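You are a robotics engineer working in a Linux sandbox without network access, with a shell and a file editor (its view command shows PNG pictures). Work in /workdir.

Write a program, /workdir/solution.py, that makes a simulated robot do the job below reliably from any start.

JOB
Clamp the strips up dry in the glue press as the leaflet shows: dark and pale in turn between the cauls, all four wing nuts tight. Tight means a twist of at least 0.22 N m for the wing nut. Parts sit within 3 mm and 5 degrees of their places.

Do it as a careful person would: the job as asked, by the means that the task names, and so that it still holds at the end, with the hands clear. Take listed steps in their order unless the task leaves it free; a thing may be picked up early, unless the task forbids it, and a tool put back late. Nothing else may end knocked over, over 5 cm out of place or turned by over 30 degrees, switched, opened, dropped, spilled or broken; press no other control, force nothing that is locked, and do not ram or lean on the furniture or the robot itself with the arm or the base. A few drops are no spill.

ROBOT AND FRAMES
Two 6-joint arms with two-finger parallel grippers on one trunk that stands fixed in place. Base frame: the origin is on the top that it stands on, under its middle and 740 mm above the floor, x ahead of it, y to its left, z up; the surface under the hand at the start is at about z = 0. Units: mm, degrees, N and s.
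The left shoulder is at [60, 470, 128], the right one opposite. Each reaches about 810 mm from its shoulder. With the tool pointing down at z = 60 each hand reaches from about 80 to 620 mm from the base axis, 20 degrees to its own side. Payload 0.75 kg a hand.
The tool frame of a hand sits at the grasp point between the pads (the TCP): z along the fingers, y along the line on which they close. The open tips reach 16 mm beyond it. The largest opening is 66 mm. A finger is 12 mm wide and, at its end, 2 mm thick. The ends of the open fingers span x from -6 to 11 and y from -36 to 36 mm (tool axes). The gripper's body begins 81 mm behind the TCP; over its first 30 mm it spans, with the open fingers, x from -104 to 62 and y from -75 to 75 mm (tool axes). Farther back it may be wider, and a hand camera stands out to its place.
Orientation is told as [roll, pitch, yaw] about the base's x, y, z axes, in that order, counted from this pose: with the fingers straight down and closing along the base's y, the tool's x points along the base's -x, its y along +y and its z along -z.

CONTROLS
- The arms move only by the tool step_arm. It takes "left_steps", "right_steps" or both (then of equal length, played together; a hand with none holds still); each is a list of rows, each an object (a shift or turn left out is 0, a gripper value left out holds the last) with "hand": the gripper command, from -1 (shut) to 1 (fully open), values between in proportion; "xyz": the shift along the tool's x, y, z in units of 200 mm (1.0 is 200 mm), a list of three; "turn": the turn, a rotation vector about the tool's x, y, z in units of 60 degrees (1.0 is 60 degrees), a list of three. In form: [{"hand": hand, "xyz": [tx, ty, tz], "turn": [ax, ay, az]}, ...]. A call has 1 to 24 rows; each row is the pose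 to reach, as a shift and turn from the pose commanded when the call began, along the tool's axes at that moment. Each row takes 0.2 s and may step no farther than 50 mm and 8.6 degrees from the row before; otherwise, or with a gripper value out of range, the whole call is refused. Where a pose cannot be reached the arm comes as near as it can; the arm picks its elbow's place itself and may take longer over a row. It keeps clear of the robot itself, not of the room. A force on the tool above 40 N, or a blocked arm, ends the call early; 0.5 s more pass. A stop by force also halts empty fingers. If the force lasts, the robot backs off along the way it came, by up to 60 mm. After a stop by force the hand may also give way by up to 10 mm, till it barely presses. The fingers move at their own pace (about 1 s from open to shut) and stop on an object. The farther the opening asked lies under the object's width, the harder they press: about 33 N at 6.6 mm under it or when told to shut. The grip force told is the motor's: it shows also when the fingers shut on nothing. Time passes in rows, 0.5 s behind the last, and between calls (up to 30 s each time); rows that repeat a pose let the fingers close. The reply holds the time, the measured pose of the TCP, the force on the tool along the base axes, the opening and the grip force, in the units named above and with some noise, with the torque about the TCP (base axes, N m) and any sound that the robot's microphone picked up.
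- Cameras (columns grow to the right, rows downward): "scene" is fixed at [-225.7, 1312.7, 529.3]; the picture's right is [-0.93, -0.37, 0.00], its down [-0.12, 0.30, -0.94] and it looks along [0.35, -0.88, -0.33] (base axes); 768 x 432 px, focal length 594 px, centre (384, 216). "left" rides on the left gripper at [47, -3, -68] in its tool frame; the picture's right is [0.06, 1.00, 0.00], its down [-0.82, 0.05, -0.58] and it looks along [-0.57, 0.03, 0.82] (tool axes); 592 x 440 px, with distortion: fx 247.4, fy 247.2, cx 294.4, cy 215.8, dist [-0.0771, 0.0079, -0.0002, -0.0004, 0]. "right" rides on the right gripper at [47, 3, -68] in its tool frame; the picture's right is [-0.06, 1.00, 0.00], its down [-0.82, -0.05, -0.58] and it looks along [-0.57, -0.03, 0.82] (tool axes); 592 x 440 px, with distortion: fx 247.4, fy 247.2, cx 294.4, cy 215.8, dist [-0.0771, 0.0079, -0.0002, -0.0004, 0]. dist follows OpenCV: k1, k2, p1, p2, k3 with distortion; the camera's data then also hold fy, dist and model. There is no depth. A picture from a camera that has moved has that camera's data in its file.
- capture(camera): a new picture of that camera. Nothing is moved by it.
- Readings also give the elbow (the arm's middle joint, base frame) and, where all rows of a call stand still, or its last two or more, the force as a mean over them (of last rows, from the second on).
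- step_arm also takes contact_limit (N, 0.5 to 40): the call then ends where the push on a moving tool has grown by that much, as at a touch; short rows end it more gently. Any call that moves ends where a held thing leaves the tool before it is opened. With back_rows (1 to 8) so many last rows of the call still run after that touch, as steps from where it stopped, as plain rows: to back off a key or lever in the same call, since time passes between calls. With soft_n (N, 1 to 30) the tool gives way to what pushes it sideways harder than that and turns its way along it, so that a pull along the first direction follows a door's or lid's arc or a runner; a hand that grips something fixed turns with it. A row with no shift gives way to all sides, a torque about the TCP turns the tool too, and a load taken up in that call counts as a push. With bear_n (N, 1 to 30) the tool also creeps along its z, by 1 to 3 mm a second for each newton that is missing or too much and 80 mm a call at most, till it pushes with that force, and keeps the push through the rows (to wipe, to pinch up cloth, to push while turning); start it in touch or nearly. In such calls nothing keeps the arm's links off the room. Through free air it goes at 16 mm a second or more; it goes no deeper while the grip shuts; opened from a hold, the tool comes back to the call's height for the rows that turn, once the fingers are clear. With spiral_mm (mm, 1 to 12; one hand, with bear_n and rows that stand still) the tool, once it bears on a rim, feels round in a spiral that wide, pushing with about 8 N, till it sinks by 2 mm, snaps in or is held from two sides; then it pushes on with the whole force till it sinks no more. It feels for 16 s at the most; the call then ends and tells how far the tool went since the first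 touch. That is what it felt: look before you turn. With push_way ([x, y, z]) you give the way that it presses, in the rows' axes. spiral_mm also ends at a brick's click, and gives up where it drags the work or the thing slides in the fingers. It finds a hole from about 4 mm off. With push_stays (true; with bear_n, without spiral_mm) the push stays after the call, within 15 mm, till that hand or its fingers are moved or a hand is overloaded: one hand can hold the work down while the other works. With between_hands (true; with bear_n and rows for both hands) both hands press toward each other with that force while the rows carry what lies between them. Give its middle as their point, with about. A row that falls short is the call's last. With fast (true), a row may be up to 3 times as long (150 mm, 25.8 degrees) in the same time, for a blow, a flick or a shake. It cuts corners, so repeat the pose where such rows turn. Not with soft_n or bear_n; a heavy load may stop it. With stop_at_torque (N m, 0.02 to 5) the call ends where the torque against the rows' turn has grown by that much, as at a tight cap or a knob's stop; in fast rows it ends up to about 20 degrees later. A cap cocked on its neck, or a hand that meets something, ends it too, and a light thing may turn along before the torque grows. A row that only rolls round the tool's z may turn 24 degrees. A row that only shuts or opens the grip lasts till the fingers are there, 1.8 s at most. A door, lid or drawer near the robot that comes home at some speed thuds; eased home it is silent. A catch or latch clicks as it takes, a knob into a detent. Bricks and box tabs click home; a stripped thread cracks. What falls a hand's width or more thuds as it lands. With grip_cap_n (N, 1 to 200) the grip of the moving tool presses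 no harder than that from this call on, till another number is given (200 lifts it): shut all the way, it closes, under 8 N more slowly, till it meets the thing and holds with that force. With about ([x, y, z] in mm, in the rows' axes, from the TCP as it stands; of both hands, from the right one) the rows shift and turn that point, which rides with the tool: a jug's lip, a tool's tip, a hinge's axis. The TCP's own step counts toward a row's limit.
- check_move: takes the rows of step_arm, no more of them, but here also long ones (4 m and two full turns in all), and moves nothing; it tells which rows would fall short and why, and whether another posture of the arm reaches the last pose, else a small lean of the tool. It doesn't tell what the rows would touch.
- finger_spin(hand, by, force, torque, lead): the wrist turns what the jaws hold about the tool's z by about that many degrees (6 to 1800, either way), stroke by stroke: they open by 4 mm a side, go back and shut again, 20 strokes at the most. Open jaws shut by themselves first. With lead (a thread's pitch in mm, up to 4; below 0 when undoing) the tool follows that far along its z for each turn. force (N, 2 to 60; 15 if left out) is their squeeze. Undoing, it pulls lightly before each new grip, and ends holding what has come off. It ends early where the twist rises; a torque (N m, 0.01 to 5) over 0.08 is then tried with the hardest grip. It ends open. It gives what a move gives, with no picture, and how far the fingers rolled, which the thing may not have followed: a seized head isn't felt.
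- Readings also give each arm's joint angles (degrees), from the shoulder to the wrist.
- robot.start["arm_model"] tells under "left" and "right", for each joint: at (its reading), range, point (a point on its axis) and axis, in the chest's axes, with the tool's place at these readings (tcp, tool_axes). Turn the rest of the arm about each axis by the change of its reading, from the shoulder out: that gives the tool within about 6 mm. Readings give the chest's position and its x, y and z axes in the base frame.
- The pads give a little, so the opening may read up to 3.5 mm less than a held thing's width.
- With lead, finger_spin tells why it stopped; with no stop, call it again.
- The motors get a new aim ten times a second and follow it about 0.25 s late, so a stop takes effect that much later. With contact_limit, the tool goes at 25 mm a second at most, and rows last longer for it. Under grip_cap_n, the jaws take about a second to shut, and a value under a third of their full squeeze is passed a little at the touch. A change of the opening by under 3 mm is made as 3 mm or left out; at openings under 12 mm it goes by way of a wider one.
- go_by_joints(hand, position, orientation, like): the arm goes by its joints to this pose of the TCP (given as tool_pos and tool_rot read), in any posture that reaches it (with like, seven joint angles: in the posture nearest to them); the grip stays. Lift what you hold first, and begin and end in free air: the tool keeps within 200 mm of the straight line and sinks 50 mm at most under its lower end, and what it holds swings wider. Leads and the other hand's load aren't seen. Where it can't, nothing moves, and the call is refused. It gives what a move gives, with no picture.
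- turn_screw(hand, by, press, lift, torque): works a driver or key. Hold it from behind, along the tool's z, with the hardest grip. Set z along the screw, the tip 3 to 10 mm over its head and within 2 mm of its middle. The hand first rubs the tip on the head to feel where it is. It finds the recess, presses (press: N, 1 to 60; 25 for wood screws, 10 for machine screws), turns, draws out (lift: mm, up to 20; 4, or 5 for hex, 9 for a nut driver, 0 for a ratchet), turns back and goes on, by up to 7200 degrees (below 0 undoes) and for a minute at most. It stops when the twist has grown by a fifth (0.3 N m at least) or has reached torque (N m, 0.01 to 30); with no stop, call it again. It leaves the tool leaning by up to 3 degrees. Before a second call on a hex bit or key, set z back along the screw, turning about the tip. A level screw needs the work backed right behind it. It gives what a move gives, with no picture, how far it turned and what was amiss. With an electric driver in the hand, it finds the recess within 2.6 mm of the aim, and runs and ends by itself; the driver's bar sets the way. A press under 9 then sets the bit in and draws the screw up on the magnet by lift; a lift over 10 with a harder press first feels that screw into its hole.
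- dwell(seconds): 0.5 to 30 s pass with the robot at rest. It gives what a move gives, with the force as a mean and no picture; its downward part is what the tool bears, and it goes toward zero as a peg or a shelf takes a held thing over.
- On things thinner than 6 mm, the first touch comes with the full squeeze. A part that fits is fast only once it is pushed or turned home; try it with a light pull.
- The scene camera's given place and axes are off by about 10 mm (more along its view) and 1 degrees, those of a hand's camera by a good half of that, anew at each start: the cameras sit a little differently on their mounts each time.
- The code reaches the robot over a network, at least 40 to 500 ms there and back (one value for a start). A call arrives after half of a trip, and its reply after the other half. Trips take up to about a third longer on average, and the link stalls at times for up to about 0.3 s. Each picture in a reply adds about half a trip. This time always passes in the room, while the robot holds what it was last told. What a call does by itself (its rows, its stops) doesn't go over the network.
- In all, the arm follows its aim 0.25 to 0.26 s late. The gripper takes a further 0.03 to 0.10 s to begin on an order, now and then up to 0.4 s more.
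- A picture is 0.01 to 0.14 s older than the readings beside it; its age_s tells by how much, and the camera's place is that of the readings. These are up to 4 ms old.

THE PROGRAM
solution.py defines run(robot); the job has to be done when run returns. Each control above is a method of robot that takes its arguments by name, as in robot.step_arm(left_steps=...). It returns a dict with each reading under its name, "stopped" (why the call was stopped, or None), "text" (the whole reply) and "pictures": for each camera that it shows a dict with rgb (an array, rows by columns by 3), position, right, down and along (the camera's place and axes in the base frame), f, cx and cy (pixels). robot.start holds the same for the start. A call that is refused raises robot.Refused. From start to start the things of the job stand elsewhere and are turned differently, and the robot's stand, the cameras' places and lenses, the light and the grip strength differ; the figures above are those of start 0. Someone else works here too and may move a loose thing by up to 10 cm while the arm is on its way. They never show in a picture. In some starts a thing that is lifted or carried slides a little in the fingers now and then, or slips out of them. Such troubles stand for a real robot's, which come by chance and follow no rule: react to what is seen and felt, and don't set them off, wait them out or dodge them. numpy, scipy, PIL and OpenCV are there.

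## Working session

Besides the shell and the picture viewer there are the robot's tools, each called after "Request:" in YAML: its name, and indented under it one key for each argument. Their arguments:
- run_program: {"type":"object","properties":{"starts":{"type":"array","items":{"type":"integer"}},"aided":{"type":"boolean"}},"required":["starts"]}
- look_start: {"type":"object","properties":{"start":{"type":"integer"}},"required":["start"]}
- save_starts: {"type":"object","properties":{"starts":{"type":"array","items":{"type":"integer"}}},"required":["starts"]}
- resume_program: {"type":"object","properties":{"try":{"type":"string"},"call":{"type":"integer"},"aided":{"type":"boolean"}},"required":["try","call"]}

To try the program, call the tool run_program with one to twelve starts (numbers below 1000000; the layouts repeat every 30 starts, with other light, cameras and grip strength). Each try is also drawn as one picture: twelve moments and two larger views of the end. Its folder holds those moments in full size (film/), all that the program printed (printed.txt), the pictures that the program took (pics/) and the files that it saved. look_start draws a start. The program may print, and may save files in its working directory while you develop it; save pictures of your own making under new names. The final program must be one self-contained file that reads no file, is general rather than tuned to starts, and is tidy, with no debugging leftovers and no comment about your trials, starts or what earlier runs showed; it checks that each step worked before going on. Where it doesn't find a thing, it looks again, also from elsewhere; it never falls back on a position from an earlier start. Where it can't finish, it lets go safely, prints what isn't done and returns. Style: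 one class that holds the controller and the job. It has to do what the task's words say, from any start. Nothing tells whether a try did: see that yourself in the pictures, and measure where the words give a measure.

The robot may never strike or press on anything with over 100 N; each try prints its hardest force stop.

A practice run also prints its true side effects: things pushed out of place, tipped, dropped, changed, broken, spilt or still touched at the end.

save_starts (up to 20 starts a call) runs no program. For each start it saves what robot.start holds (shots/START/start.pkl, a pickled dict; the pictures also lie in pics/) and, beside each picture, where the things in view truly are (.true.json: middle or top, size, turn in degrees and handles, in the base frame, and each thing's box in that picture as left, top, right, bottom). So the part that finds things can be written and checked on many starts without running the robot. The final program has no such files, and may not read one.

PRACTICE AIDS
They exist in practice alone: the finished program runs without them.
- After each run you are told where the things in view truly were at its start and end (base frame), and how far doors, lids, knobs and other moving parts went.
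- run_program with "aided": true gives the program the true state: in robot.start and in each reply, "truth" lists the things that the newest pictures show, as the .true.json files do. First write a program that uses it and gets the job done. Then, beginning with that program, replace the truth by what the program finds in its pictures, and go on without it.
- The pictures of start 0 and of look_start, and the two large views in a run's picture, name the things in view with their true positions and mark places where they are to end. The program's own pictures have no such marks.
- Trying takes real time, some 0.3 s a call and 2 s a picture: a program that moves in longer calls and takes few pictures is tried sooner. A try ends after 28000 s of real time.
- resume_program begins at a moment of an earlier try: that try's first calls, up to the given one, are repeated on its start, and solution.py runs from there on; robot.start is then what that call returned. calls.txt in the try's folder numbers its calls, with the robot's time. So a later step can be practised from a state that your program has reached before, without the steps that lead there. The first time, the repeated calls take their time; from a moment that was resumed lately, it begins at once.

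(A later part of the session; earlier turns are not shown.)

Request:
run_program:
  starts: [37,39,40,44,45,46,47,48]

```text
start 37: the program ran to its end; ended at 3191 s after 1385 calls; force stops 0; side effects: none; picture: runs/062_start37/film.png
truly, at the start (base frame, mm): green caul middle [224.0, 125.0, 6.0], turned -1.0 degrees; dark strip middle [338.0, 206.0, 5.0], turned -1.0 degrees; pale strip middle [322.0, -315.0, 5.0], turned 5.0 degrees; dark strip middle [230.0, 273.0, 5.0], turned 0.0 degrees; pale strip middle [272.0, -389.0, 5.0], turned 0.0 degrees; dark strip middle [338.0, 421.0, 5.0], turned 66.0 degrees; pale strip middle [284.0, -476.0, 5.0], turned 1.0 degrees; green caul middle [205.0, -229.0, 6.0], turned 5.0 degrees; cross batten middle [301.0, 25.0, 8.0], turned -97.0 degrees; cross batten middle [298.0, -118.0, 8.0], turned -84.0 degrees; guide pin middle [398.0, 90.0, 54.0], turned -90.0 degrees; guide pin middle [398.0, -190.0, 54.0], turned -90.0 degrees; wide washer middle [370.0, 43.0, 28.0], turned -90.0 degrees; wide washer middle [370.0, -19.0, 28.0], turned -90.0 degrees; wide washer middle [370.0, -81.0, 28.0], turned -90.0 degrees; wide washer middle [370.0, -143.0, 28.0], turned -90.0 degrees
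truly, at the end (base frame, mm): green caul middle [192.0, -49.0, 34.0], turned 90.0 degrees; dark strip middle [193.0, -51.0, 45.0], turned -90.0 degrees; pale strip middle [193.0, -50.0, 54.0], turned 90.0 degrees; dark strip middle [194.0, -49.0, 64.0], turned -90.0 degrees; pale strip middle [194.0, -49.0, 74.0], turned 90.0 degrees; dark strip middle [193.0, -51.0, 84.0], turned -90.0 degrees; pale strip middle [195.0, -50.0, 94.0], turned 90.0 degrees; green caul middle [194.0, -51.0, 105.0], turned 90.0 degrees; cross batten middle [194.0, 13.0, 119.0], turned 0.0 degrees; cross batten middle [193.0, -115.0, 119.0], turned -1.0 degrees; guide pin middle [194.0, 38.0, 57.0], turned -57.0 degrees; wide washer middle [151.0, 13.0, 128.0], turned 152.0 degrees; wide washer middle [234.0, 14.0, 128.0], turned -68.0 degrees; wide washer middle [235.0, -114.0, 128.0], turned -23.0 degrees; wing nut middle [151.0, -114.0, 141.0], turned 135.0 degrees; wing nut middle [151.0, 14.0, 141.0], turned -15.0 degrees
>> DROP 142 green caul at [224.  80. 165.] from [226. 126.   6.]
   [143] !! None | ['heard: thud']
Trying again, as the left arm was stopped.
found green caul 154 moved [  32.32   82.66 -166.3 ] lean 5 placed False
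>> DROP 398 cross batten at [286.  22. 188.] from [301.  24.   8.]
Trying again, as the left arm was stopped.
found cross batten 410 moved [  14.25  -14.47 -177.58] lean 3 placed False
>> slid 417 cross batten asked [15.16 53.94  0.02] got [ 9.07 52.64  0.01] open 40
>> DROP 495 washer at [270.  15. 169.] from [371.  42.  28.]
Trying again, as the left arm was stopped.
found washer 512 moved [  81.83  -23.02 -188.32] lean 0 placed False
>> DROP 561 washer at [329. -21. 114.] from [370. -19.  28.]
   [562] !! None | ['heard: thud']
Trying again, as the left arm was stopped.
found washer 577 moved [  24.09   -1.15 -145.57] lean 1 placed False
>> DROP 645 washer at [312. -87. 122.] from [370. -82.  28.]
   [646] !! None | ['heard: thud']
Trying again, as the right arm was stopped.
found washer 661 moved [  11.92    1.91 -132.56] lean 1 placed False
>> DROP 703 wing nut at [155.  15. 159.] from [411.  78.  18.]
   [704] !! None | ['heard: thud']
Trying again, as the left arm was stopped.
found wing nut 719 moved [ -39.82   82.72 -143.11] lean 88 placed False
>> DROP 816 wing nut at [236.  14. 159.] from [420. -82.  18.]
   [817] !! None | ['heard: thud']
Trying again, as the right arm was stopped.
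found wing nut 834 moved [  48.17   21.97 -148.94] lean 3 placed False
>> DROP 941 wing nut at [115. 115.  98.] from [112.  97.   9.]
Trying again, as the left arm was stopped.
found wing nut 957 moved [-22.66  -0.85 -78.18] lean 89 placed False
>> DROP 1084 wing nut at [374. 257.  71.] from [283.  35.   0.]
Trying again, as the left arm was stopped.
found wing nut 1100 moved [  1.69 -56.31 -79.36] lean 2 placed False
   [1245] !! stopped in row 14 (left hand): the held thing left the tool; the commanded pose is now the measured one | []
   [1314] !! stopped in row 13 (right hand): the held thing left the tool; the commanded pose is now the measured one | []
>> twists [0.45, 0.37, 0.39, 0.47] z [130.4, 129.7, 129.8, 130.5]
Done: the strips are clamped up and all four wing nuts are tight.
end: stage 23 call 1385 pics 313 wall 2835 cpu 639

start 39: the program ran to its end; ended at 5024 s after 1843 calls; force stops 0; side effects: none; picture: runs/062_start39/film.png
truly, at the start (base frame, mm): green caul middle [267.0, 155.0, 6.0], turned 5.0 degrees; dark strip middle [289.0, 251.0, 5.0], turned 2.0 degrees; pale strip middle [286.0, -264.0, 5.0], turned -5.0 degrees; dark strip middle [315.0, 334.0, 5.0], turned -3.0 degrees; pale strip middle [301.0, -349.0, 5.0], turned 1.0 degrees; dark strip middle [382.0, 446.0, 5.0], turned -26.0 degrees; pale strip middle [297.0, -474.0, 5.0], turned -34.0 degrees; green caul middle [358.0, -189.0, 6.0], turned -4.0 degrees; cross batten middle [499.0, 295.0, 8.0], turned -178.0 degrees; cross batten middle [469.0, -348.0, 8.0], turned -100.0 degrees; guide pin middle [452.0, 164.0, 54.0], turned -89.0 degrees; guide pin middle [454.0, -116.0, 54.0], turned -89.0 degrees; wide washer middle [424.0, 116.0, 28.0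], turned -89.0 degrees; wide washer middle [425.0, 54.0, 28.0], turned -89.0 degrees; wide washer middle [425.0, -8.0, 28.0], turned -89.0 degrees; wide washer middle [426.0, -70.0, 28.0], turned -89.0 degrees
truly, at the end (base frame, mm): green caul middle [244.0, -1.0, 106.0], turned -90.0 degrees; dark strip middle [243.0, 0.0, 45.0], turned -90.0 degrees; pale strip middle [244.0, -1.0, 55.0], turned 90.0 degrees; dark strip middle [244.0, 0.0, 65.0], turned -90.0 degrees; pale strip middle [244.0, -1.0, 75.0], turned 90.0 degrees; dark strip middle [244.0, 0.0, 85.0], turned -90.0 degrees; pale strip middle [245.0, -1.0, 95.0], turned 90.0 degrees; green caul middle [244.0, 0.0, 34.0], turned 90.0 degrees; cross batten middle [243.0, 64.0, 120.0], turned -180.0 degrees; cross batten middle [243.0, -65.0, 120.0], turned -180.0 degrees; wide washer middle [444.0, 118.0, 30.0], turned -100.0 degrees; wide washer middle [201.0, 63.0, 130.0], turned 158.0 degrees; wide washer middle [284.0, 64.0, 130.0], turned -29.0 degrees; wide washer middle [202.0, -64.0, 130.0], turned 164.0 degrees; wing nut middle [475.0, 117.0, 30.0], turned 0.0 degrees; wing nut middle [475.0, 55.0, 30.0], turned 1.0 degrees
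lean 49 placed False
found washer 1232 moved [-0.04 -0.04  0.17] lean 49 placed False
found washer 1250 moved [ 0.11  0.08 -0.32] lean 49 placed False
found washer 1268 moved [ 0.03 -0.06 -0.17] lean 49 placed False
found washer 1286 moved [-0.02 -0.01  0.16] lean 49 placed False
Trying again, as the hand did not get a washer.
found washer 1306 moved [ 0.03  0.08 -0.21] lean 49 placed False
found washer 1324 moved [-0.08  0.01 -0.  ] lean 49 placed False
found washer 1342 moved [-0.05 -0.07  0.43] lean 49 placed False
found washer 1360 moved [-0.02  0.08 -0.34] lean 50 placed False
found washer 1378 moved [ 0.11 -0.12  0.05] lean 49 placed False
found washer 1396 moved [-0.04  0.04  0.  ] lean 49 placed False
found washer 1414 moved [-0.    0.07  0.02] lean 49 placed False
found washer 1432 moved [ 0.01 -0.05 -0.01] lean 49 placed False
found washer 1450 moved [-0.07  0.02  0.21] lean 49 placed False
found washer 1470 moved [ 0.07 -0.15 -0.2 ] lean 49 placed False
Trying again, as the hand did not get a washer.
found washer 1489 moved [ 0.03  0.14 -0.2 ] lean 49 placed False
found washer 1507 moved [-0.09 -0.06  0.38] lean 49 placed False
found washer 1525 moved [ 0.08  0.09 -0.38] lean 49 placed False
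found washer 1543 moved [-0.01  0.01  0.01] lean 49 placed False
found washer 1561 moved [-0.01 -0.04  0.29] lean 49 placed False
found washer 1579 moved [ 0.02 -0.02 -0.05] lean 49 placed False
found washer 1597 moved [ 0.01  0.01 -0.28] lean 49 placed False
found washer 1615 moved [-0.08  0.03  0.17] lean 49 placed False
found washer 1633 moved [ 0.04 -0.04  0.05] lean 49 placed False
found washer 1651 moved [-0.04  0.05  0.07] lean 49 placed False
Trying again, as the hand did not get a washer.
found washer 1671 moved [ 0.06 -0.06 -0.01] lean 49 placed False
found washer 1689 moved [ 0.05  0.11 -0.35] lean 49 placed False
found washer 1707 moved [-0.04 -0.15  0.37] lean 49 placed False
found washer 1725 moved [-0.11  0.05  0.15] lean 49 placed False
found washer 1743 moved [ 0.12  0.02 -0.39] lean 49 placed False
found washer 1761 moved [-0.04  0.09  0.01] lean 49 placed False
found washer 1785 moved [ 0.05 -0.17 -0.08] lean 49 placed False
found washer 1803 moved [-0.12  0.08  0.57] lean 49 placed False
found washer 1821 moved [0.   0.02 0.03] lean 50 placed False
found washer 1839 moved [ 0.01 -0.07 -0.1 ] lean 49 placed False
Not done, as the hand did not get a washer: washers, wing nuts, tightening.
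end: stage 18 call 1843 pics 624 wall 3815 cpu 1242

start 40: the program ran to its end; ended at 1900 s after 627 calls; force stops 0; side effects: none; picture: runs/062_start40/film.png
truly, at the start (base frame, mm): green caul middle [332.0, 182.0, 6.0], turned -12.0 degrees; dark strip middle [341.0, 271.0, 5.0], turned 1.0 degrees; pale strip middle [338.0, -260.0, 5.0], turned 0.0 degrees; dark strip middle [296.0, 365.0, 5.0], turned -2.0 degrees; pale strip middle [334.0, -343.0, 5.0], turned 9.0 degrees; dark strip middle [316.0, 480.0, 5.0], turned -20.0 degrees; pale strip middle [505.0, -461.0, 5.0], turned -176.0 degrees; green caul middle [303.0, -180.0, 6.0], turned 9.0 degrees; cross batten middle [547.0, 287.0, 8.0], turned 84.0 degrees; cross batten middle [506.0, -251.0, 8.0], turned -84.0 degrees; guide pin middle [499.0, 140.0, 54.0], turned -88.0 degrees; guide pin middle [509.0, -140.0, 54.0], turned -88.0 degrees; wide washer middle [473.0, 92.0, 28.0], turned -88.0 degrees; wide washer middle [475.0, 30.0, 28.0], turned -88.0 degrees; wide washer middle [477.0, -32.0, 28.0], turned -88.0 degrees; wide washer middle [479.0, -94.0, 28.0], turned -88.0 degrees
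truly, at the end (base frame, mm): green caul middle [294.0, 0.0, 34.0], turned -90.0 degrees; dark strip middle [294.0, 0.0, 45.0], turned -90.0 degrees; pale strip middle [294.0, 1.0, 55.0], turned 90.0 degrees; dark strip middle [356.0, 38.0, 64.0], turned -29.0 degrees; pale strip middle [334.0, -343.0, 5.0], turned 9.0 degrees; dark strip middle [316.0, 480.0, 5.0], turned -20.0 degrees; pale strip middle [505.0, -461.0, 5.0], turned -176.0 degrees; green caul middle [304.0, -181.0, 6.0], turned 8.0 degrees; cross batten middle [547.0, 287.0, 8.0], turned 84.0 degrees; cross batten middle [506.0, -251.0, 8.0], turned -84.0 degrees; guide pin middle [294.0, 89.0, 57.0], turned -34.0 degrees; guide pin middle [294.0, -87.0, 57.0], turned -124.0 degrees; wide washer middle [473.0, 92.0, 28.0], turned -88.0 degrees; wide washer middle [475.0, 30.0, 28.0], turned -88.0 degrees; wide washer middle [477.0, -32.0, 28.0], turned -88.0 degrees; wide washer middle [479.0, -94.0, 28.0], turned -88.0 degrees
>> DROP 123 guide pin at [294. -85.  83.] from [ 513. -136.   53.]
Trying again, as the right arm was stopped.
found guide pin 135 moved [ -0.52  -0.68 -26.46] lean 1 placed True
>> DROP 150 green caul at [ 307. -178.   54.] from [ 306. -178.    6.]
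Trying again, as the right arm was stopped.
found green caul 162 moved [  -0.23   -2.38 -109.48] lean 2 placed False
>> DROP 256 dark strip at [339.  56. 185.] from [298. 369.   5.]
Trying again, as the left arm was stopped.
Trying again, as a dark strip is lost.
Trying again, as a dark strip is lost.
Trying again, as a dark strip is lost.
Trying again, as a dark strip is lost.
Not done, as a dark strip is lost: stack of cauls and strips, cross battens, washers, wing nuts, tightening.
end: stage 7 call 627 pics 231 wall 3851 cpu 2117

start 44: the program ran to its end; ended at 2986 s after 1363 calls; force stops 0; side effects: none; picture: runs/062_start44/film.png
truly, at the start (base frame, mm): green caul middle [322.0, 186.0, 6.0], turned 0.0 degrees; dark strip middle [211.0, 251.0, 5.0], turned -2.0 degrees; pale strip middle [288.0, -260.0, 5.0], turned 0.0 degrees; dark strip middle [308.0, 327.0, 5.0], turned 0.0 degrees; pale strip middle [308.0, -328.0, 5.0], turned 0.0 degrees; dark strip middle [321.0, 445.0, 5.0], turned -30.0 degrees; pale strip middle [323.0, -461.0, 5.0], turned 136.0 degrees; green caul middle [253.0, -197.0, 6.0], turned 1.0 degrees; cross batten middle [348.0, 62.0, 8.0], turned -92.0 degrees; cross batten middle [353.0, -74.0, 8.0], turned -90.0 degrees; guide pin middle [449.0, 109.0, 54.0], turned -90.0 degrees; guide pin middle [451.0, -171.0, 54.0], turned -90.0 degrees; wide washer middle [421.0, 62.0, 28.0], turned -90.0 degrees; wide washer middle [422.0, 0.0, 28.0], turned -90.0 degrees; wide washer middle [422.0, -62.0, 28.0], turned -90.0 degrees; wide washer middle [423.0, -124.0, 28.0], turned -90.0 degrees
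truly, at the end (base frame, mm): green caul middle [243.0, 0.0, 34.0], turned -90.0 degrees; dark strip middle [243.0, 0.0, 45.0], turned -90.0 degrees; pale strip middle [244.0, -1.0, 54.0], turned 90.0 degrees; dark strip middle [244.0, -1.0, 64.0], turned -90.0 degrees; pale strip middle [245.0, 0.0, 74.0], turned 90.0 degrees; dark strip middle [244.0, -1.0, 84.0], turned -90.0 degrees; pale strip middle [244.0, -1.0, 94.0], turned -90.0 degrees; green caul middle [245.0, -1.0, 105.0], turned 90.0 degrees; cross batten middle [243.0, 65.0, 119.0], turned -180.0 degrees; cross batten middle [243.0, -64.0, 119.0], turned -1.0 degrees; guide pin middle [244.0, 88.0, 57.0], turned -55.0 degrees; wide washer middle [201.0, 64.0, 128.0], turned -24.0 degrees; wide washer middle [284.0, 64.0, 128.0], turned -22.0 degrees; wide washer middle [285.0, -64.0, 128.0], turned -159.0 degrees; wide washer middle [201.0, -64.0, 128.0], turned 156.0 degrees; wing nut middle [201.0, -64.0, 141.0], turned -33.0 degrees
>> DROP 135 green caul at [ 251. -197.  130.] from [ 251. -197.    6.]
Trying again, as the right arm was stopped.
found green caul 147 moved [  -3.08   -6.56 -137.7 ] lean 2 placed False
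>> DROP 187 dark strip at [213. 255.  82.] from [213. 254.   5.]
Trying again, as the left arm was stopped.
found dark strip 199 moved [  -0.67    1.62 -128.94] lean 4 placed False
>> DROP 332 dark strip at [357. 123. 155.] from [324. 446.   5.]
   [333] !! None | ['heard: thud']
Trying again, as the left arm was stopped.
found dark strip 344 moved [  54.24   59.48 -148.37] lean 10 placed False
>> DROP 418 green caul at [245.   1. 206.] from [ 251. -198.    5.]
   [419] !! None | ['heard: thud']
Trying again, as the right arm was stopped.
found green caul 430 moved [ -1.26  -1.03 -53.08] lean 1 placed True
>> DROP 510 washer at [200.  66. 212.] from [424.  59.  28.]
Trying again, as the left arm was stopped.
found washer 522 moved [  0.7   -2.65 -33.43] lean 3 placed True
>> DROP 607 wing nut at [444.  49.  74.] from [472.  60.  18.]
Trying again, as the left arm was stopped.
found wing nut 624 moved [ 48.67  12.04 -89.96] lean 0 placed False
>> DROP 708 wing nut at [303.  54. 179.] from [ 471. -124.   18.]
   [709] !! None | ['heard: thud']
Trying again, as the right arm was stopped.
found wing nut 725 moved [  36.22  -13.78 -158.35] lean 55 placed False
>> DROP 847 wing nut at [466. 143.  65.] from [447.  51.  18.]
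Trying again, as the left arm was stopped.
found wing nut 919 moved [ 103.64 -256.01    0.27] lean 0 placed False
>> DROP 1018 wing nut at [ 406. -105.   98.] from [321.  52.  30.]
Trying again, as the right arm was stopped.
found wing nut 1034 moved [-38.82  56.12 -87.58] lean 0 placed False
Trying again, as the fingers missed the wing nut.
Trying again, as the fingers missed the wing nut.
>> twists [0.45, 0.36, 0.42, 0.45] z [128.4, 129.5, 130.1, 129.1]
Done: the strips are clamped up and all four wing nuts are tight.
end: stage 23 call 1363 pics 328 wall 3155 cpu 922

start 45: the program ran to its end; ended at 1786 s after 833 calls; force stops 0; side effects: none; picture: runs/062_start45/film.png
truly, at the start (base frame, mm): green caul middle [288.0, 136.0, 6.0], turned 0.0 degrees; dark strip middle [276.0, 207.0, 5.0], turned 5.0 degrees; pale strip middle [324.0, -319.0, 5.0], turned -1.0 degrees; dark strip middle [296.0, 294.0, 5.0], turned -1.0 degrees; pale strip middle [318.0, -409.0, 5.0], turned 3.0 degrees; dark strip middle [367.0, 391.0, 5.0], turned 8.0 degrees; pale strip middle [365.0, -486.0, 5.0], turned 0.0 degrees; green caul middle [285.0, -225.0, 6.0], turned 1.0 degrees; cross batten middle [341.0, 15.0, 8.0], turned -81.0 degrees; cross batten middle [344.0, -128.0, 8.0], turned -88.0 degrees; guide pin middle [448.0, 90.0, 54.0], turned -90.0 degrees; guide pin middle [448.0, -190.0, 54.0], turned -90.0 degrees; wide washer middle [420.0, 43.0, 28.0], turned -90.0 degrees; wide washer middle [420.0, -19.0, 28.0], turned -90.0 degrees; wide washer middle [420.0, -81.0, 28.0], turned -90.0 degrees; wide washer middle [420.0, -143.0, 28.0], turned -90.0 degrees
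truly, at the end (base frame, mm): green caul middle [243.0, -49.0, 106.0], turned 90.0 degrees; dark strip middle [243.0, -50.0, 45.0], turned -90.0 degrees; pale strip middle [243.0, -50.0, 55.0], turned 90.0 degrees; dark strip middle [243.0, -50.0, 65.0], turned -90.0 degrees; pale strip middle [243.0, -50.0, 75.0], turned 90.0 degrees; dark strip middle [243.0, -50.0, 85.0], turned -89.0 degrees; pale strip middle [243.0, -49.0, 95.0], turned 90.0 degrees; green caul middle [243.0, -49.0, 34.0], turned 90.0 degrees; cross batten middle [242.0, 15.0, 120.0], turned 180.0 degrees; cross batten middle [243.0, -114.0, 120.0], turned 180.0 degrees; guide pin middle [243.0, 38.0, 57.0], turned -103.0 degrees; wide washer middle [285.0, 14.0, 130.0], turned -113.0 degrees; wing nut middle [474.0, 34.0, 27.0], turned -85.0 degrees; wing nut middle [485.0, -30.0, 27.0], turned 88.0 degrees; wing nut middle [470.0, -81.0, 30.0], turned 0.0 degrees; wing nut middle [470.0, -143.0, 30.0], turned 0.0 degrees
Trying again, as the fingers were not seen.
>> DROP 185 guide pin at [ 265. -164.  147.] from [ 443. -195.   52.]
Trying again, as the right arm was stopped.
found guide pin 197 moved [ 25.14   3.14 -74.53] lean 0 placed False
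>> DROP 411 pale strip at [ 400. -359.  110.] from [ 356. -492.    5.]
   [412] !! None | ['heard: thud']
Trying again, as the right arm was stopped.
found pale strip 423 moved [   0.13  -56.14 -120.19] lean 1 placed False
   [436] !! stopped in row 7 (right hand): the held thing left the tool; the commanded pose is now the measured one | []
Trying again, as the right arm was stopped.
found pale strip 445 moved [ 12.69 -65.79 -99.65] lean 1 placed False
>> DROP 601 washer at [197.  10. 148.] from [416.  37.  28.]
Trying again, as the left arm was stopped.
found washer 613 moved [  0.79   0.29 -16.56] lean 1 placed True
>> DROP 629 washer at [369.  -3. 118.] from [416. -25.  28.]
   [630] !! None | ['heard: thud']
Trying again, as the right arm was stopped.
found washer 645 moved [  15.7    -9.02 -142.62] lean 0 placed False
>> DROP 691 washer at [ 194. -117.  176.] from [ 414. -149.   28.]
   [692] !! None | ['heard: thud']
Trying again, as the right arm was stopped.
found washer 707 moved [ -37.9    -4.56 -163.6 ] lean 1 placed False
Trying again, as the washer is not seen in its place.
found washer 763 moved [22.82  6.37  1.47] lean 2 placed False
Trying again, as there is no way to take a washer.
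found washer 797 moved [ 0.11  0.19 -0.77] lean 1 placed False
Trying again, as there is no way to take a washer.
found washer 805 moved [ 0.02  0.02 -0.08] lean 1 placed False
Trying again, as there is no way to take a washer.
found washer 813 moved [ 0.    0.02 -0.05] lean 1 placed False
Trying again, as there is no way to take a washer.
found washer 821 moved [-0.04 -0.06  0.06] lean 1 placed False
Trying again, as there is no way to take a washer.
found washer 829 moved [0.05 0.1  0.01] lean 1 placed False
Not done, as there is no way to take a washer: washers, wing nuts, tightening.
end: stage 18 call 833 pics 238 wall 1924 cpu 490

start 46: the program ran to its end; ended at 2474 s after 1236 calls; force stops 0; side effects: none; picture: runs/062_start46/film.png
truly, at the start (base frame, mm): green caul middle [307.0, 127.0, 6.0], turned -2.0 degrees; dark strip middle [350.0, 217.0, 5.0], turned -1.0 degrees; pale strip middle [366.0, -307.0, 5.0], turned -1.0 degrees; dark strip middle [327.0, 288.0, 5.0], turned 0.0 degrees; pale strip middle [291.0, -377.0, 5.0], turned -5.0 degrees; dark strip middle [332.0, 408.0, 5.0], turned -15.0 degrees; pale strip middle [397.0, -474.0, 5.0], turned 4.0 degrees; green caul middle [338.0, -236.0, 6.0], turned 0.0 degrees; cross batten middle [390.0, 23.0, 8.0], turned -89.0 degrees; cross batten middle [383.0, -138.0, 8.0], turned -95.0 degrees; guide pin middle [501.0, 96.0, 54.0], turned -89.0 degrees; guide pin middle [506.0, -184.0, 54.0], turned -89.0 degrees; wide washer middle [474.0, 48.0, 28.0], turned -89.0 degrees; wide washer middle [475.0, -14.0, 28.0], turned -89.0 degrees; wide washer middle [476.0, -76.0, 28.0], turned -89.0 degrees; wide washer middle [477.0, -138.0, 28.0], turned -89.0 degrees
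truly, at the end (base frame, mm): green caul middle [293.0, -50.0, 34.0], turned -90.0 degrees; dark strip middle [294.0, -50.0, 45.0], turned -90.0 degrees; pale strip middle [294.0, -49.0, 55.0], turned 90.0 degrees; dark strip middle [294.0, -49.0, 64.0], turned 90.0 degrees; pale strip middle [294.0, -50.0, 74.0], turned 90.0 degrees; dark strip middle [295.0, -48.0, 84.0], turned -90.0 degrees; pale strip middle [295.0, -49.0, 94.0], turned 90.0 degrees; green caul middle [294.0, -49.0, 105.0], turned 90.0 degrees; cross batten middle [292.0, 14.0, 119.0], turned -1.0 degrees; cross batten middle [292.0, -115.0, 119.0], turned 179.0 degrees; guide pin middle [294.0, 39.0, 57.0], turned -79.0 degrees; wide washer middle [251.0, 13.0, 128.0], turned -13.0 degrees; wide washer middle [335.0, 14.0, 128.0], turned -158.0 degrees; wide washer middle [335.0, -114.0, 128.0], turned -154.0 degrees; wide washer middle [251.0, -115.0, 128.0], turned 157.0 degrees; wing nut middle [251.0, 14.0, 141.0], turned 14.0 degrees
>> DROP 83 guide pin at [446.  71. 108.] from [500.  92.  54.]
Trying again, as the left arm was stopped.
found guide pin 100 moved [  59.24   10.44 -102.4 ] lean 90 placed False
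>> DROP 150 guide pin at [492. 248.  70.] from [453.  71.  23.]
   [151] !! None | ['heard: thud']
Trying again, as the left arm was stopped.
found guide pin 166 moved [  0.55 -58.06 -65.35] lean 90 placed False
>> DROP 313 dark strip at [372. 164. 108.] from [330. 288.   5.]
Trying again, as the left arm was stopped.
found dark strip 325 moved [   6.2    57.75 -131.44] lean 2 placed False
>> DROP 423 pale strip at [ 429. -283.  129.] from [ 388. -477.    5.]
   [424] !! None | ['heard: thud']
Trying again, as the right arm was stopped.
found pale strip 435 moved [  14.83  -56.45 -131.75] lean 16 placed False
>> DROP 480 green caul at [303. -70. 171.] from [ 331. -238.    6.]
Trying again, as the right arm was stopped.
found green caul 492 moved [ -6.59 -20.75 -55.76] lean 3 placed False
>> slid 560 cross batten asked [ 18.18 -26.7   -0.02] got [ 11.96 -15.96  -0.02] open 40
>> twists [0.41, 0.45, 0.42, 0.36] z [129.3, 130.0, 129.5, 129.0]
Done: the strips are clamped up and all four wing nuts are tight.
end: stage 23 call 1236 pics 284 wall 2283 cpu 457

start 47: the program ran to its end; ended at 600 s after 222 calls; force stops 0; side effects: none; picture: runs/062_start47/film.png
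truly, at the start (base frame, mm): green caul middle [330.0, 130.0, 6.0], turned 4.0 degrees; dark strip middle [372.0, 214.0, 5.0], turned 4.0 degrees; pale strip middle [382.0, -301.0, 5.0], turned -3.0 degrees; dark strip middle [301.0, 287.0, 5.0], turned -2.0 degrees; pale strip middle [260.0, -378.0, 5.0], turned -6.0 degrees; dark strip middle [312.0, 357.0, 5.0], turned -177.0 degrees; pale strip middle [285.0, -465.0, 5.0], turned 0.0 degrees; green caul middle [295.0, -225.0, 6.0], turned 1.0 degrees; cross batten middle [413.0, 13.0, 8.0], turned -87.0 degrees; cross batten middle [412.0, -123.0, 8.0], turned -95.0 degrees; guide pin middle [498.0, 90.0, 54.0], turned -90.0 degrees; guide pin middle [498.0, -190.0, 54.0], turned -90.0 degrees; wide washer middle [470.0, 43.0, 28.0], turned -90.0 degrees; wide washer middle [470.0, -19.0, 28.0], turned -90.0 degrees; wide washer middle [470.0, -81.0, 28.0], turned -90.0 degrees; wide washer middle [470.0, -143.0, 28.0], turned -90.0 degrees
truly, at the end (base frame, mm): green caul middle [330.0, 130.0, 6.0], turned 4.0 degrees; dark strip middle [372.0, 214.0, 5.0], turned 4.0 degrees; pale strip middle [382.0, -301.0, 5.0], turned -3.0 degrees; dark strip middle [301.0, 287.0, 5.0], turned -2.0 degrees; pale strip middle [260.0, -378.0, 5.0], turned -6.0 degrees; dark strip middle [312.0, 357.0, 5.0], turned -177.0 degrees; pale strip middle [285.0, -465.0, 5.0], turned 0.0 degrees; green caul middle [295.0, -225.0, 6.0], turned 1.0 degrees; cross batten middle [413.0, 13.0, 8.0], turned -87.0 degrees; cross batten middle [412.0, -123.0, 8.0], turned -95.0 degrees; guide pin middle [293.0, 38.0, 57.0], turned -71.0 degrees; guide pin middle [435.0, -96.0, 5.0], turned 178.0 degrees; wide washer middle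 [470.0, 43.0, 28.0], turned -90.0 degrees; wide washer middle [470.0, -19.0, 28.0], turned -90.0 degrees; wide washer middle [470.0, -81.0, 28.0], turned -90.0 degrees; wide washer middle [470.0, -143.0, 28.0], turned -90.0 degrees
>> DROP 91 guide pin at [289.  40.  62.] from [495.  91.  54.]
Trying again, as the left arm was stopped.
>> DROP 146 guide pin at [ 392. -156.  131.] from [ 494. -189.   52.]
Trying again, as the right arm was stopped.
found guide pin 170 moved [  88.06   61.47 -119.07] lean 78 placed False
Trying again, as the fingers missed the guide pin.
found guide pin 194 moved [  2.53   6.65 -21.73] lean 89 placed False
Trying again, as there is no way to take a guide pin.
found guide pin 202 moved [-0.13  0.14 -0.9 ] lean 90 placed False
Trying again, as there is no way to take a guide pin.
found guide pin 210 moved [-0.04 -0.01  0.22] lean 89 placed False
Trying again, as there is no way to take a guide pin.
found guide pin 218 moved [ 0.06  0.04 -0.24] lean 89 placed False
Not done, as there is no way to take a guide pin: guide pins, stack of cauls and strips, cross battens, washers, wing nuts, tightening.
end: stage 3 call 222 pics 76 wall 890 cpu 254

start 48: the program ran to its end; ended at 2600 s after 1179 calls; force stops 0; side effects: none; picture: runs/062_start48/film.png
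truly, at the start (base frame, mm): green caul middle [267.0, 173.0, 6.0], turned 2.0 degrees; dark strip middle [286.0, 263.0, 5.0], turned 6.0 degrees; pale strip middle [227.0, -252.0, 5.0], turned 4.0 degrees; dark strip middle [288.0, 334.0, 5.0], turned 0.0 degrees; pale strip middle [317.0, -338.0, 5.0], turned 4.0 degrees; dark strip middle [342.0, 482.0, 5.0], turned -63.0 degrees; pale strip middle [296.0, -445.0, 5.0], turned 5.0 degrees; green caul middle [201.0, -177.0, 6.0], turned -1.0 degrees; cross batten middle [350.0, 63.0, 8.0], turned -104.0 degrees; cross batten middle [347.0, -135.0, 8.0], turned -100.0 degrees; guide pin middle [448.0, 140.0, 54.0], turned -90.0 degrees; guide pin middle [448.0, -140.0, 54.0], turned -90.0 degrees; wide washer middle [420.0, 93.0, 28.0], turned -90.0 degrees; wide washer middle [420.0, 31.0, 28.0], turned -90.0 degrees; wide washer middle [420.0, -31.0, 28.0], turned -90.0 degrees; wide washer middle [420.0, -93.0, 28.0], turned -90.0 degrees
truly, at the end (base frame, mm): green caul middle [244.0, -1.0, 34.0], turned -90.0 degrees; dark strip middle [243.0, -1.0, 45.0], turned -90.0 degrees; pale strip middle [244.0, -1.0, 54.0], turned 90.0 degrees; dark strip middle [243.0, 0.0, 64.0], turned -90.0 degrees; pale strip middle [244.0, -1.0, 74.0], turned 90.0 degrees; dark strip middle [243.0, 0.0, 84.0], turned -90.0 degrees; pale strip middle [244.0, -1.0, 94.0], turned 90.0 degrees; green caul middle [244.0, -1.0, 105.0], turned 90.0 degrees; cross batten middle [242.0, 64.0, 119.0], turned 0.0 degrees; cross batten middle [242.0, -64.0, 119.0], turned -179.0 degrees; guide pin middle [243.0, 88.0, 57.0], turned -57.0 degrees; wide washer middle [201.0, 64.0, 128.0], turned 45.0 degrees; wide washer middle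 [284.0, 64.0, 128.0], turned -24.0 degrees; wide washer middle [284.0, -64.0, 128.0], turned -156.0 degrees; wing nut middle [201.0, 64.0, 141.0], turned 15.0 degrees; wing nut middle [285.0, 64.0, 141.0], turned 30.0 degrees
>> DROP 223 dark strip at [330. 258.  82.] from [292. 333.   5.]
Trying again, as the left arm was stopped.
found dark strip 235 moved [ -12.59   48.44 -104.73] lean 1 placed False
>> DROP 391 cross batten at [352.  61. 142.] from [353.  61.   8.]
   [392] !! None | ['heard: thud']
Trying again, as the left arm was stopped.
found cross batten 403 moved [   2.11   -1.57 -173.28] lean 3 placed False
>> DROP 446 cross batten at [244. -65. 150.] from [ 350. -137.    8.]
Trying again, as the right arm was stopped.
found cross batten 458 moved [ -1.21  -0.09 -34.08] lean 1 placed True
>> DROP 532 washer at [396. -82.  87.] from [422. -95.  28.]
Trying again, as the right arm was stopped.
found washer 548 moved [  15.23  -22.46 -126.45] lean 1 placed False
>> DROP 783 wing nut at [351. -16. 126.] from [473. -33.  18.]
   [784] !! None | ['heard: thud']
Trying again, as the right arm was stopped.
found wing nut 800 moved [  42.35  -68.34 -142.65] lean 89 placed False
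   [1049] !! stopped in row 18 (left hand): the held thing left the tool; the commanded pose is now the measured one | []
>> twists [0.42, 0.39, 0.41, 0.37] z [129.4, 129.7, 129.6, 129.5]
Done: the strips are clamped up and all four wing nuts are tight.
end: stage 23 call 1179 pics 274 wall 2281 cpu 423
```

```bash
cd /workdir; grep -v -e settle runs/062_start39/log.txt | sed -n '/stage 18/,$p' | cut -c1-200 | head -50; grep -n "DROP" runs/062_start39/log.txt; echo ======; grep -v -e settle runs/062_start45/log.txt | sed -n '/stage 18/,$p' | cut -c1-200 | head -90
```

```text
== stage 18 persist ['set_washer', (42, -64)] call 740 wall 1765 cpu 460
   [740] plan washer: left cost 5.6 gap 4.5 fall 0.0 open 38 | at [437. 116.  39.] lean 20 q6 -121 str 475 -> at [280. -64. 142.] lean 30 q6 66 str 554 (0.9s)
   [744] see washer: NO 0.37 n52 twist [ 0.19 -0.73  0.1   0.19  0.68  0.  ]
   [744] find_again washer [445.1  116.05  28.87]
   [753] identify washer 0.50 n215 [444.97 116.2   29.34] lean 50 roll -44 [104.  107.  107.5]
   [758] identify washer 0.62 n119 [445.27 115.95  28.43] lean 49 roll -43 [ 88.  93. 101.]
found washer 758 moved [ 0.17 -0.1  -0.44] lean 49 placed False
   [758] plan washer: left cost 5.5 gap 4.9 fall 0.0 open 38 | at [439. 116.  39.] lean 14 q6 -127 str 493 -> at [279. -64. 142.] lean 35 q6 81 str 571 (0.8s)
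   [762] see washer: NO 0.40 n51 twist [-0.13 -0.68  0.04  0.19  0.18  0.  ]
   [762] find_again washer [445.27 115.95  28.43]
   [771] identify washer 0.48 n214 [445.05 116.12  29.41] lean 49 roll -43 [105.5 108.  106. ]
   [776] identify washer 0.61 n118 [445.23 116.03  28.42] lean 49 roll -43 [86. 90. 99.]
found washer 776 moved [-0.04  0.08 -0.01] lean 49 placed False
   [776] plan washer: left cost 5.4 gap 4.9 fall 0.0 open 38 | at [438. 116.  39.] lean 14 q6 -127 str 491 -> at [279. -64. 142.] lean 35 q6 81 str 571 (0.9s)
   [780] see washer: NO 0.39 n51 twist [-0.09 -0.58  0.06  0.19  0.36  0.  ]
   [780] find_again washer [445.23 116.03  28.42]
   [789] identify washer 0.50 n214 [444.87 116.17  29.42] lean 50 roll -44 [ 96.5  99.  102. ]
   [794] identify washer 0.61 n116 [445.22 115.96  28.35] lean 49 roll -43 [82.5 87.  94. ]
found washer 794 moved [-0.01 -0.07 -0.07] lean 49 placed False
   [794] plan washer: left cost 5.6 gap 4.8 fall 0.0 open 38 | at [438. 116.  39.] lean 14 q6 -127 str 493 -> at [279. -64. 142.] lean 35 q6 81 str 571 (0.8s)
   [798] see washer: NO 0.40 n51 twist [-0.09 -0.51  0.06  0.19  0.3   0.  ]
   [798] find_again washer [445.22 115.96  28.35]
   [807] identify washer 0.48 n215 [444.99 116.19  29.4 ] lean 49 roll -43 [100.5 102.   99.5]
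   [812] identify washer 0.64 n117 [445.14 115.92  28.88] lean 49 roll -43 [ 90.5  95.  104. ]
found washer 812 moved [-0.08 -0.04  0.52] lean 49 placed False
   [812] plan washer: left cost 5.1 gap 4.7 fall 0.0 open 38 | at [437. 116.  39.] lean 19 q6 -122 str 479 -> at [280. -64. 142.] lean 30 q6 66 str 554 (0.8s)
   [816] see washer: NO 0.38 n52 twist [ 0.1  -0.65  0.04  0.14  0.2   0.  ]
   [816] find_again washer [445.14 115.92  28.88]
   [825] identify washer 0.46 n215 [445.12 116.23  29.27] lean 49 roll -43 [102. 103. 102.]
   [830] identify washer 0.65 n117 [445.08 115.96  28.66] lean 49 roll -43 [ 90.   94.5 104.5]
found washer 830 moved [-0.05  0.04 -0.21] lean 49 placed False
   [830] plan washer: left cost 5.4 gap 4.4 fall 0.0 open 38 | at [437. 116.  39.] lean 19 q6 -122 str 477 -> at [280. -64. 142.] lean 30 q6 66 str 554 (0.9s)
   [834] see washer: NO 0.43 n52 twist [ 0.06 -0.69  0.07  0.24  0.43  0.  ]
   [834] find_again washer [445.08 115.96  28.66]
   [843] identify washer 0.46 n215 [445.07 116.25  29.23] lean 49 roll -43 [104.5 105.5 104. ]
   [848] identify washer 0.62 n119 [445.23 115.93  28.32] lean 49 roll -43 [ 90.   95.  103.5]
found washer 848 moved [ 0.15 -0.03 -0.34] lean 49 placed False
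   [848] plan washer: left cost 5.7 gap 4.7 fall 0.0 open 38 | at [438. 116.  39.] lean 14 q6 -127 str 493 -> at [279. -64. 142.] lean 35 q6 81 str 571 (0.9s)
   [852] see washer: NO 0.40 n51 twist [-0.15 -0.54  0.06  0.18  0.25  0.  ]
   [852] find_again washer [445.23 115.93  28.32]
   [861] identify washer 0.46 n211 [445.08 116.09  29.54] lean 49 roll -43 [106.  106.  107.5]
   [866] identify washer 0.62 n116 [445.2  115.96  28.28] lean 49 roll -43 [ 88.   94.  100.5]
found washer 866 moved [-0.03  0.03 -0.04] lean 49 placed False
   [866] plan washer: left cost 5.7 gap 4.7 fall 0.0 open 38 | at [438. 116.  39.] lean 14 q6 -127 str 492 -> at [279. -64. 142.] lean 35 q6 81 str 571 (0.8s)
   [870] see washer: NO 0.40 n51 twist [-0.15 -0.57  0.06  0.17  0.33  0.  ]
   [870] find_again washer [445.2  115.96  28.28]
   [879] identify washer 0.50 n213 [444.96 116.18  29.42] lean 49 roll -44 [104.  105.5 106. ]
   [884] identify washer 0.64 n117 [445.17 115.9   28.53] lean 49 roll -43 [ 87.5  93.5 102.5]
found washer 884 moved [-0.03 -0.06  0.25] lean 49 placed False
   [884] plan washer: left cost 5.4 gap 5.0 fall 0.0 open 38 | at [438. 116.  39.] lean 14 q6 -127 str 492 -> at [279. -64. 142.] lean 35 q6 81 str 571 (0.9s)
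16:>> DROP 80 guide pin at [349. 114. 125.] from [452. 162.  53.]
88:>> DROP 205 dark strip at [294. 249. 100.] from [290. 252.   5.]
143:>> DROP 274 pale strip at [ 291. -134.  164.] from [ 283. -263.    5.]
214:>> DROP 388 pale strip at [ 336. -220.  109.] from [ 298. -346.    5.]
295:>> DROP 511 green caul at [248. 146. 162.] from [234. 200.   6.]
376:>> DROP 637 washer at [425. 114. 118.] from [424. 114.  28.]
======
== stage 18 persist ['set_washer', (42, -64)] call 788 wall 1576 cpu 360
   [788] plan washer: none (1.4s)
   [788] plan washer: none (0.7s)
   [788] plan washer: none (7.3s)
Trying again, as there is no way to take a washer.
   [788] recover
   [790] find_again washer [ 218.43 -110.7   131.11]
   [797] identify washer 0.74 n225 [ 218.53 -110.51  130.38] lean 1 roll 0 [152. 156. 152.]
   [797] identify washer 0.74 n225 [ 218.54 -110.5   130.32] lean 1 roll 1 [152. 156. 153.]
   [797] identify washer 0.54 n139 [ 188.82 -163.4    28.02] lean 6 roll -3 [146. 146. 138.]
   [797] identify washer 0.76 n220 [ 218.53 -110.44  130.1 ] lean 0 roll -0 [153.  156.  152.5]
   [797] identify washer 0.52 n139 [ 188.97 -163.49   28.64] lean 14 roll -13 [147. 146. 138.]
   [797] identify washer 0.74 n225 [ 218.53 -110.5   130.34] lean 1 roll 1 [152. 156. 153.]
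found washer 797 moved [ 0.11  0.19 -0.77] lean 1 placed False
   [797] plan washer: none (1.4s)
   [797] plan washer: none (0.8s)
   [797] plan washer: none (5.9s)
Trying again, as there is no way to take a washer.
   [797] recover
   [799] find_again washer [ 218.53 -110.5   130.34]
   [805] identify washer 0.74 n224 [ 218.55 -110.49  130.26] lean 1 roll 1 [152. 154. 151.]
   [805] identify washer 0.74 n224 [ 218.55 -110.48  130.24] lean 1 roll 1 [152. 154. 151.]
   [805] identify washer 0.53 n133 [ 188.76 -163.52   27.68] lean 7 roll -4 [146. 146. 138.]
   [805] identify washer 0.74 n226 [ 218.54 -110.47  130.26] lean 0 roll 0 [152. 154. 151.]
   [805] identify washer 0.53 n135 [ 188.71 -163.48   28.36] lean 17 roll -16 [146. 146. 138.]
   [805] identify washer 0.74 n224 [ 218.55 -110.48  130.26] lean 1 roll 1 [152. 154. 151.]
found washer 805 moved [ 0.02  0.02 -0.08] lean 1 placed False
   [805] plan washer: none (1.2s)
   [805] plan washer: none (0.7s)
   [805] plan washer: none (6.3s)
Trying again, as there is no way to take a washer.
   [805] recover
   [807] find_again washer [ 218.55 -110.48  130.26]
   [813] identify washer 0.74 n223 [ 218.55 -110.47  130.2 ] lean 1 roll 1 [151. 155. 153.]
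   [813] identify washer 0.74 n223 [ 218.56 -110.46  130.19] lean 1 roll 1 [151. 155. 153.]
   [813] identify washer 0.53 n135 [ 188.79 -163.43   27.81] lean 6 roll -3 [138. 138. 131.]
   [813] identify washer 0.74 n224 [ 218.53 -110.44  130.12] lean 0 roll -0 [151. 155. 153.]
   [813] identify washer 0.53 n137 [ 188.86 -163.6    28.27] lean 16 roll -16 [140.5 140.  132.5]
   [813] identify washer 0.74 n223 [ 218.55 -110.47  130.2 ] lean 1 roll 1 [151. 155. 153.]
found washer 813 moved [ 0.    0.02 -0.05] lean 1 placed False
   [813] plan washer: none (1.3s)
   [813] plan washer: none (0.7s)
   [813] plan washer: none (6.8s)
Trying again, as there is no way to take a washer.
   [813] recover
   [815] find_again washer [ 218.55 -110.47  130.2 ]
   [821] identify washer 0.74 n225 [ 218.51 -110.53  130.27] lean 1 roll 0 [160.5 164.  161.5]
   [821] identify washer 0.74 n225 [ 218.51 -110.53  130.27] lean 1 roll 0 [160.5 164.  161.5]
   [821] identify washer 0.54 n138 [ 188.85 -163.4    27.89] lean 6 roll -4 [150. 148. 141.]
   [821] identify washer 0.74 n227 [ 218.51 -110.5   130.17] lean 0 roll 0 [160.5 164.  162. ]
   [821] identify washer 0.54 n138 [ 188.77 -163.46   28.5 ] lean 16 roll -15 [151. 151. 142.]
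   [821] identify washer 0.74 n224 [ 218.51 -110.53  130.26] lean 1 roll 1 [160.5 164.  161.5]
found washer 821 moved [-0.04 -0.06  0.06] lean 1 placed False
   [821] plan washer: none (1.4s)
   [821] plan washer: none (0.8s)
   [821] plan washer: none (6.9s)
Trying again, as there is no way to take a washer.
   [821] recover
   [823] find_again washer [ 218.51 -110.53  130.26]
   [829] identify washer 0.74 n224 [ 218.56 -110.43  130.27] lean 1 roll 1 [165. 168. 164.]
   [829] identify washer 0.73 n224 [ 218.56 -110.43  130.25] lean 1 roll 1 [165. 168. 164.]
   [829] identify washer 0.53 n138 [ 188.87 -163.4    28.07] lean 6 roll -3 [149. 149. 140.]
   [829] identify washer 0.74 n225 [ 218.53 -110.43  130.28] lean 0 roll 0 [165. 168. 164.]
   [829] identify washer 0.53 n138 [ 188.76 -163.38   28.7 ] lean 16 roll -16 [148. 146. 138.]
   [829] identify washer 0.74 n224 [ 218.56 -110.43  130.27] lean 1 roll 1 [165. 168. 164.]
found washer 829 moved [0.05 0.1  0.01] lean 1 placed False
   [829] plan washer: none (1.4s)
   [829] plan washer: none (0.7s)
   [829] plan washer: none (6.8s)
Not done, as there is no way to take a washer: washers, wing nuts, tightening.
end: stage 18 call 833 pics 238 wall 1924 cpu 490
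```

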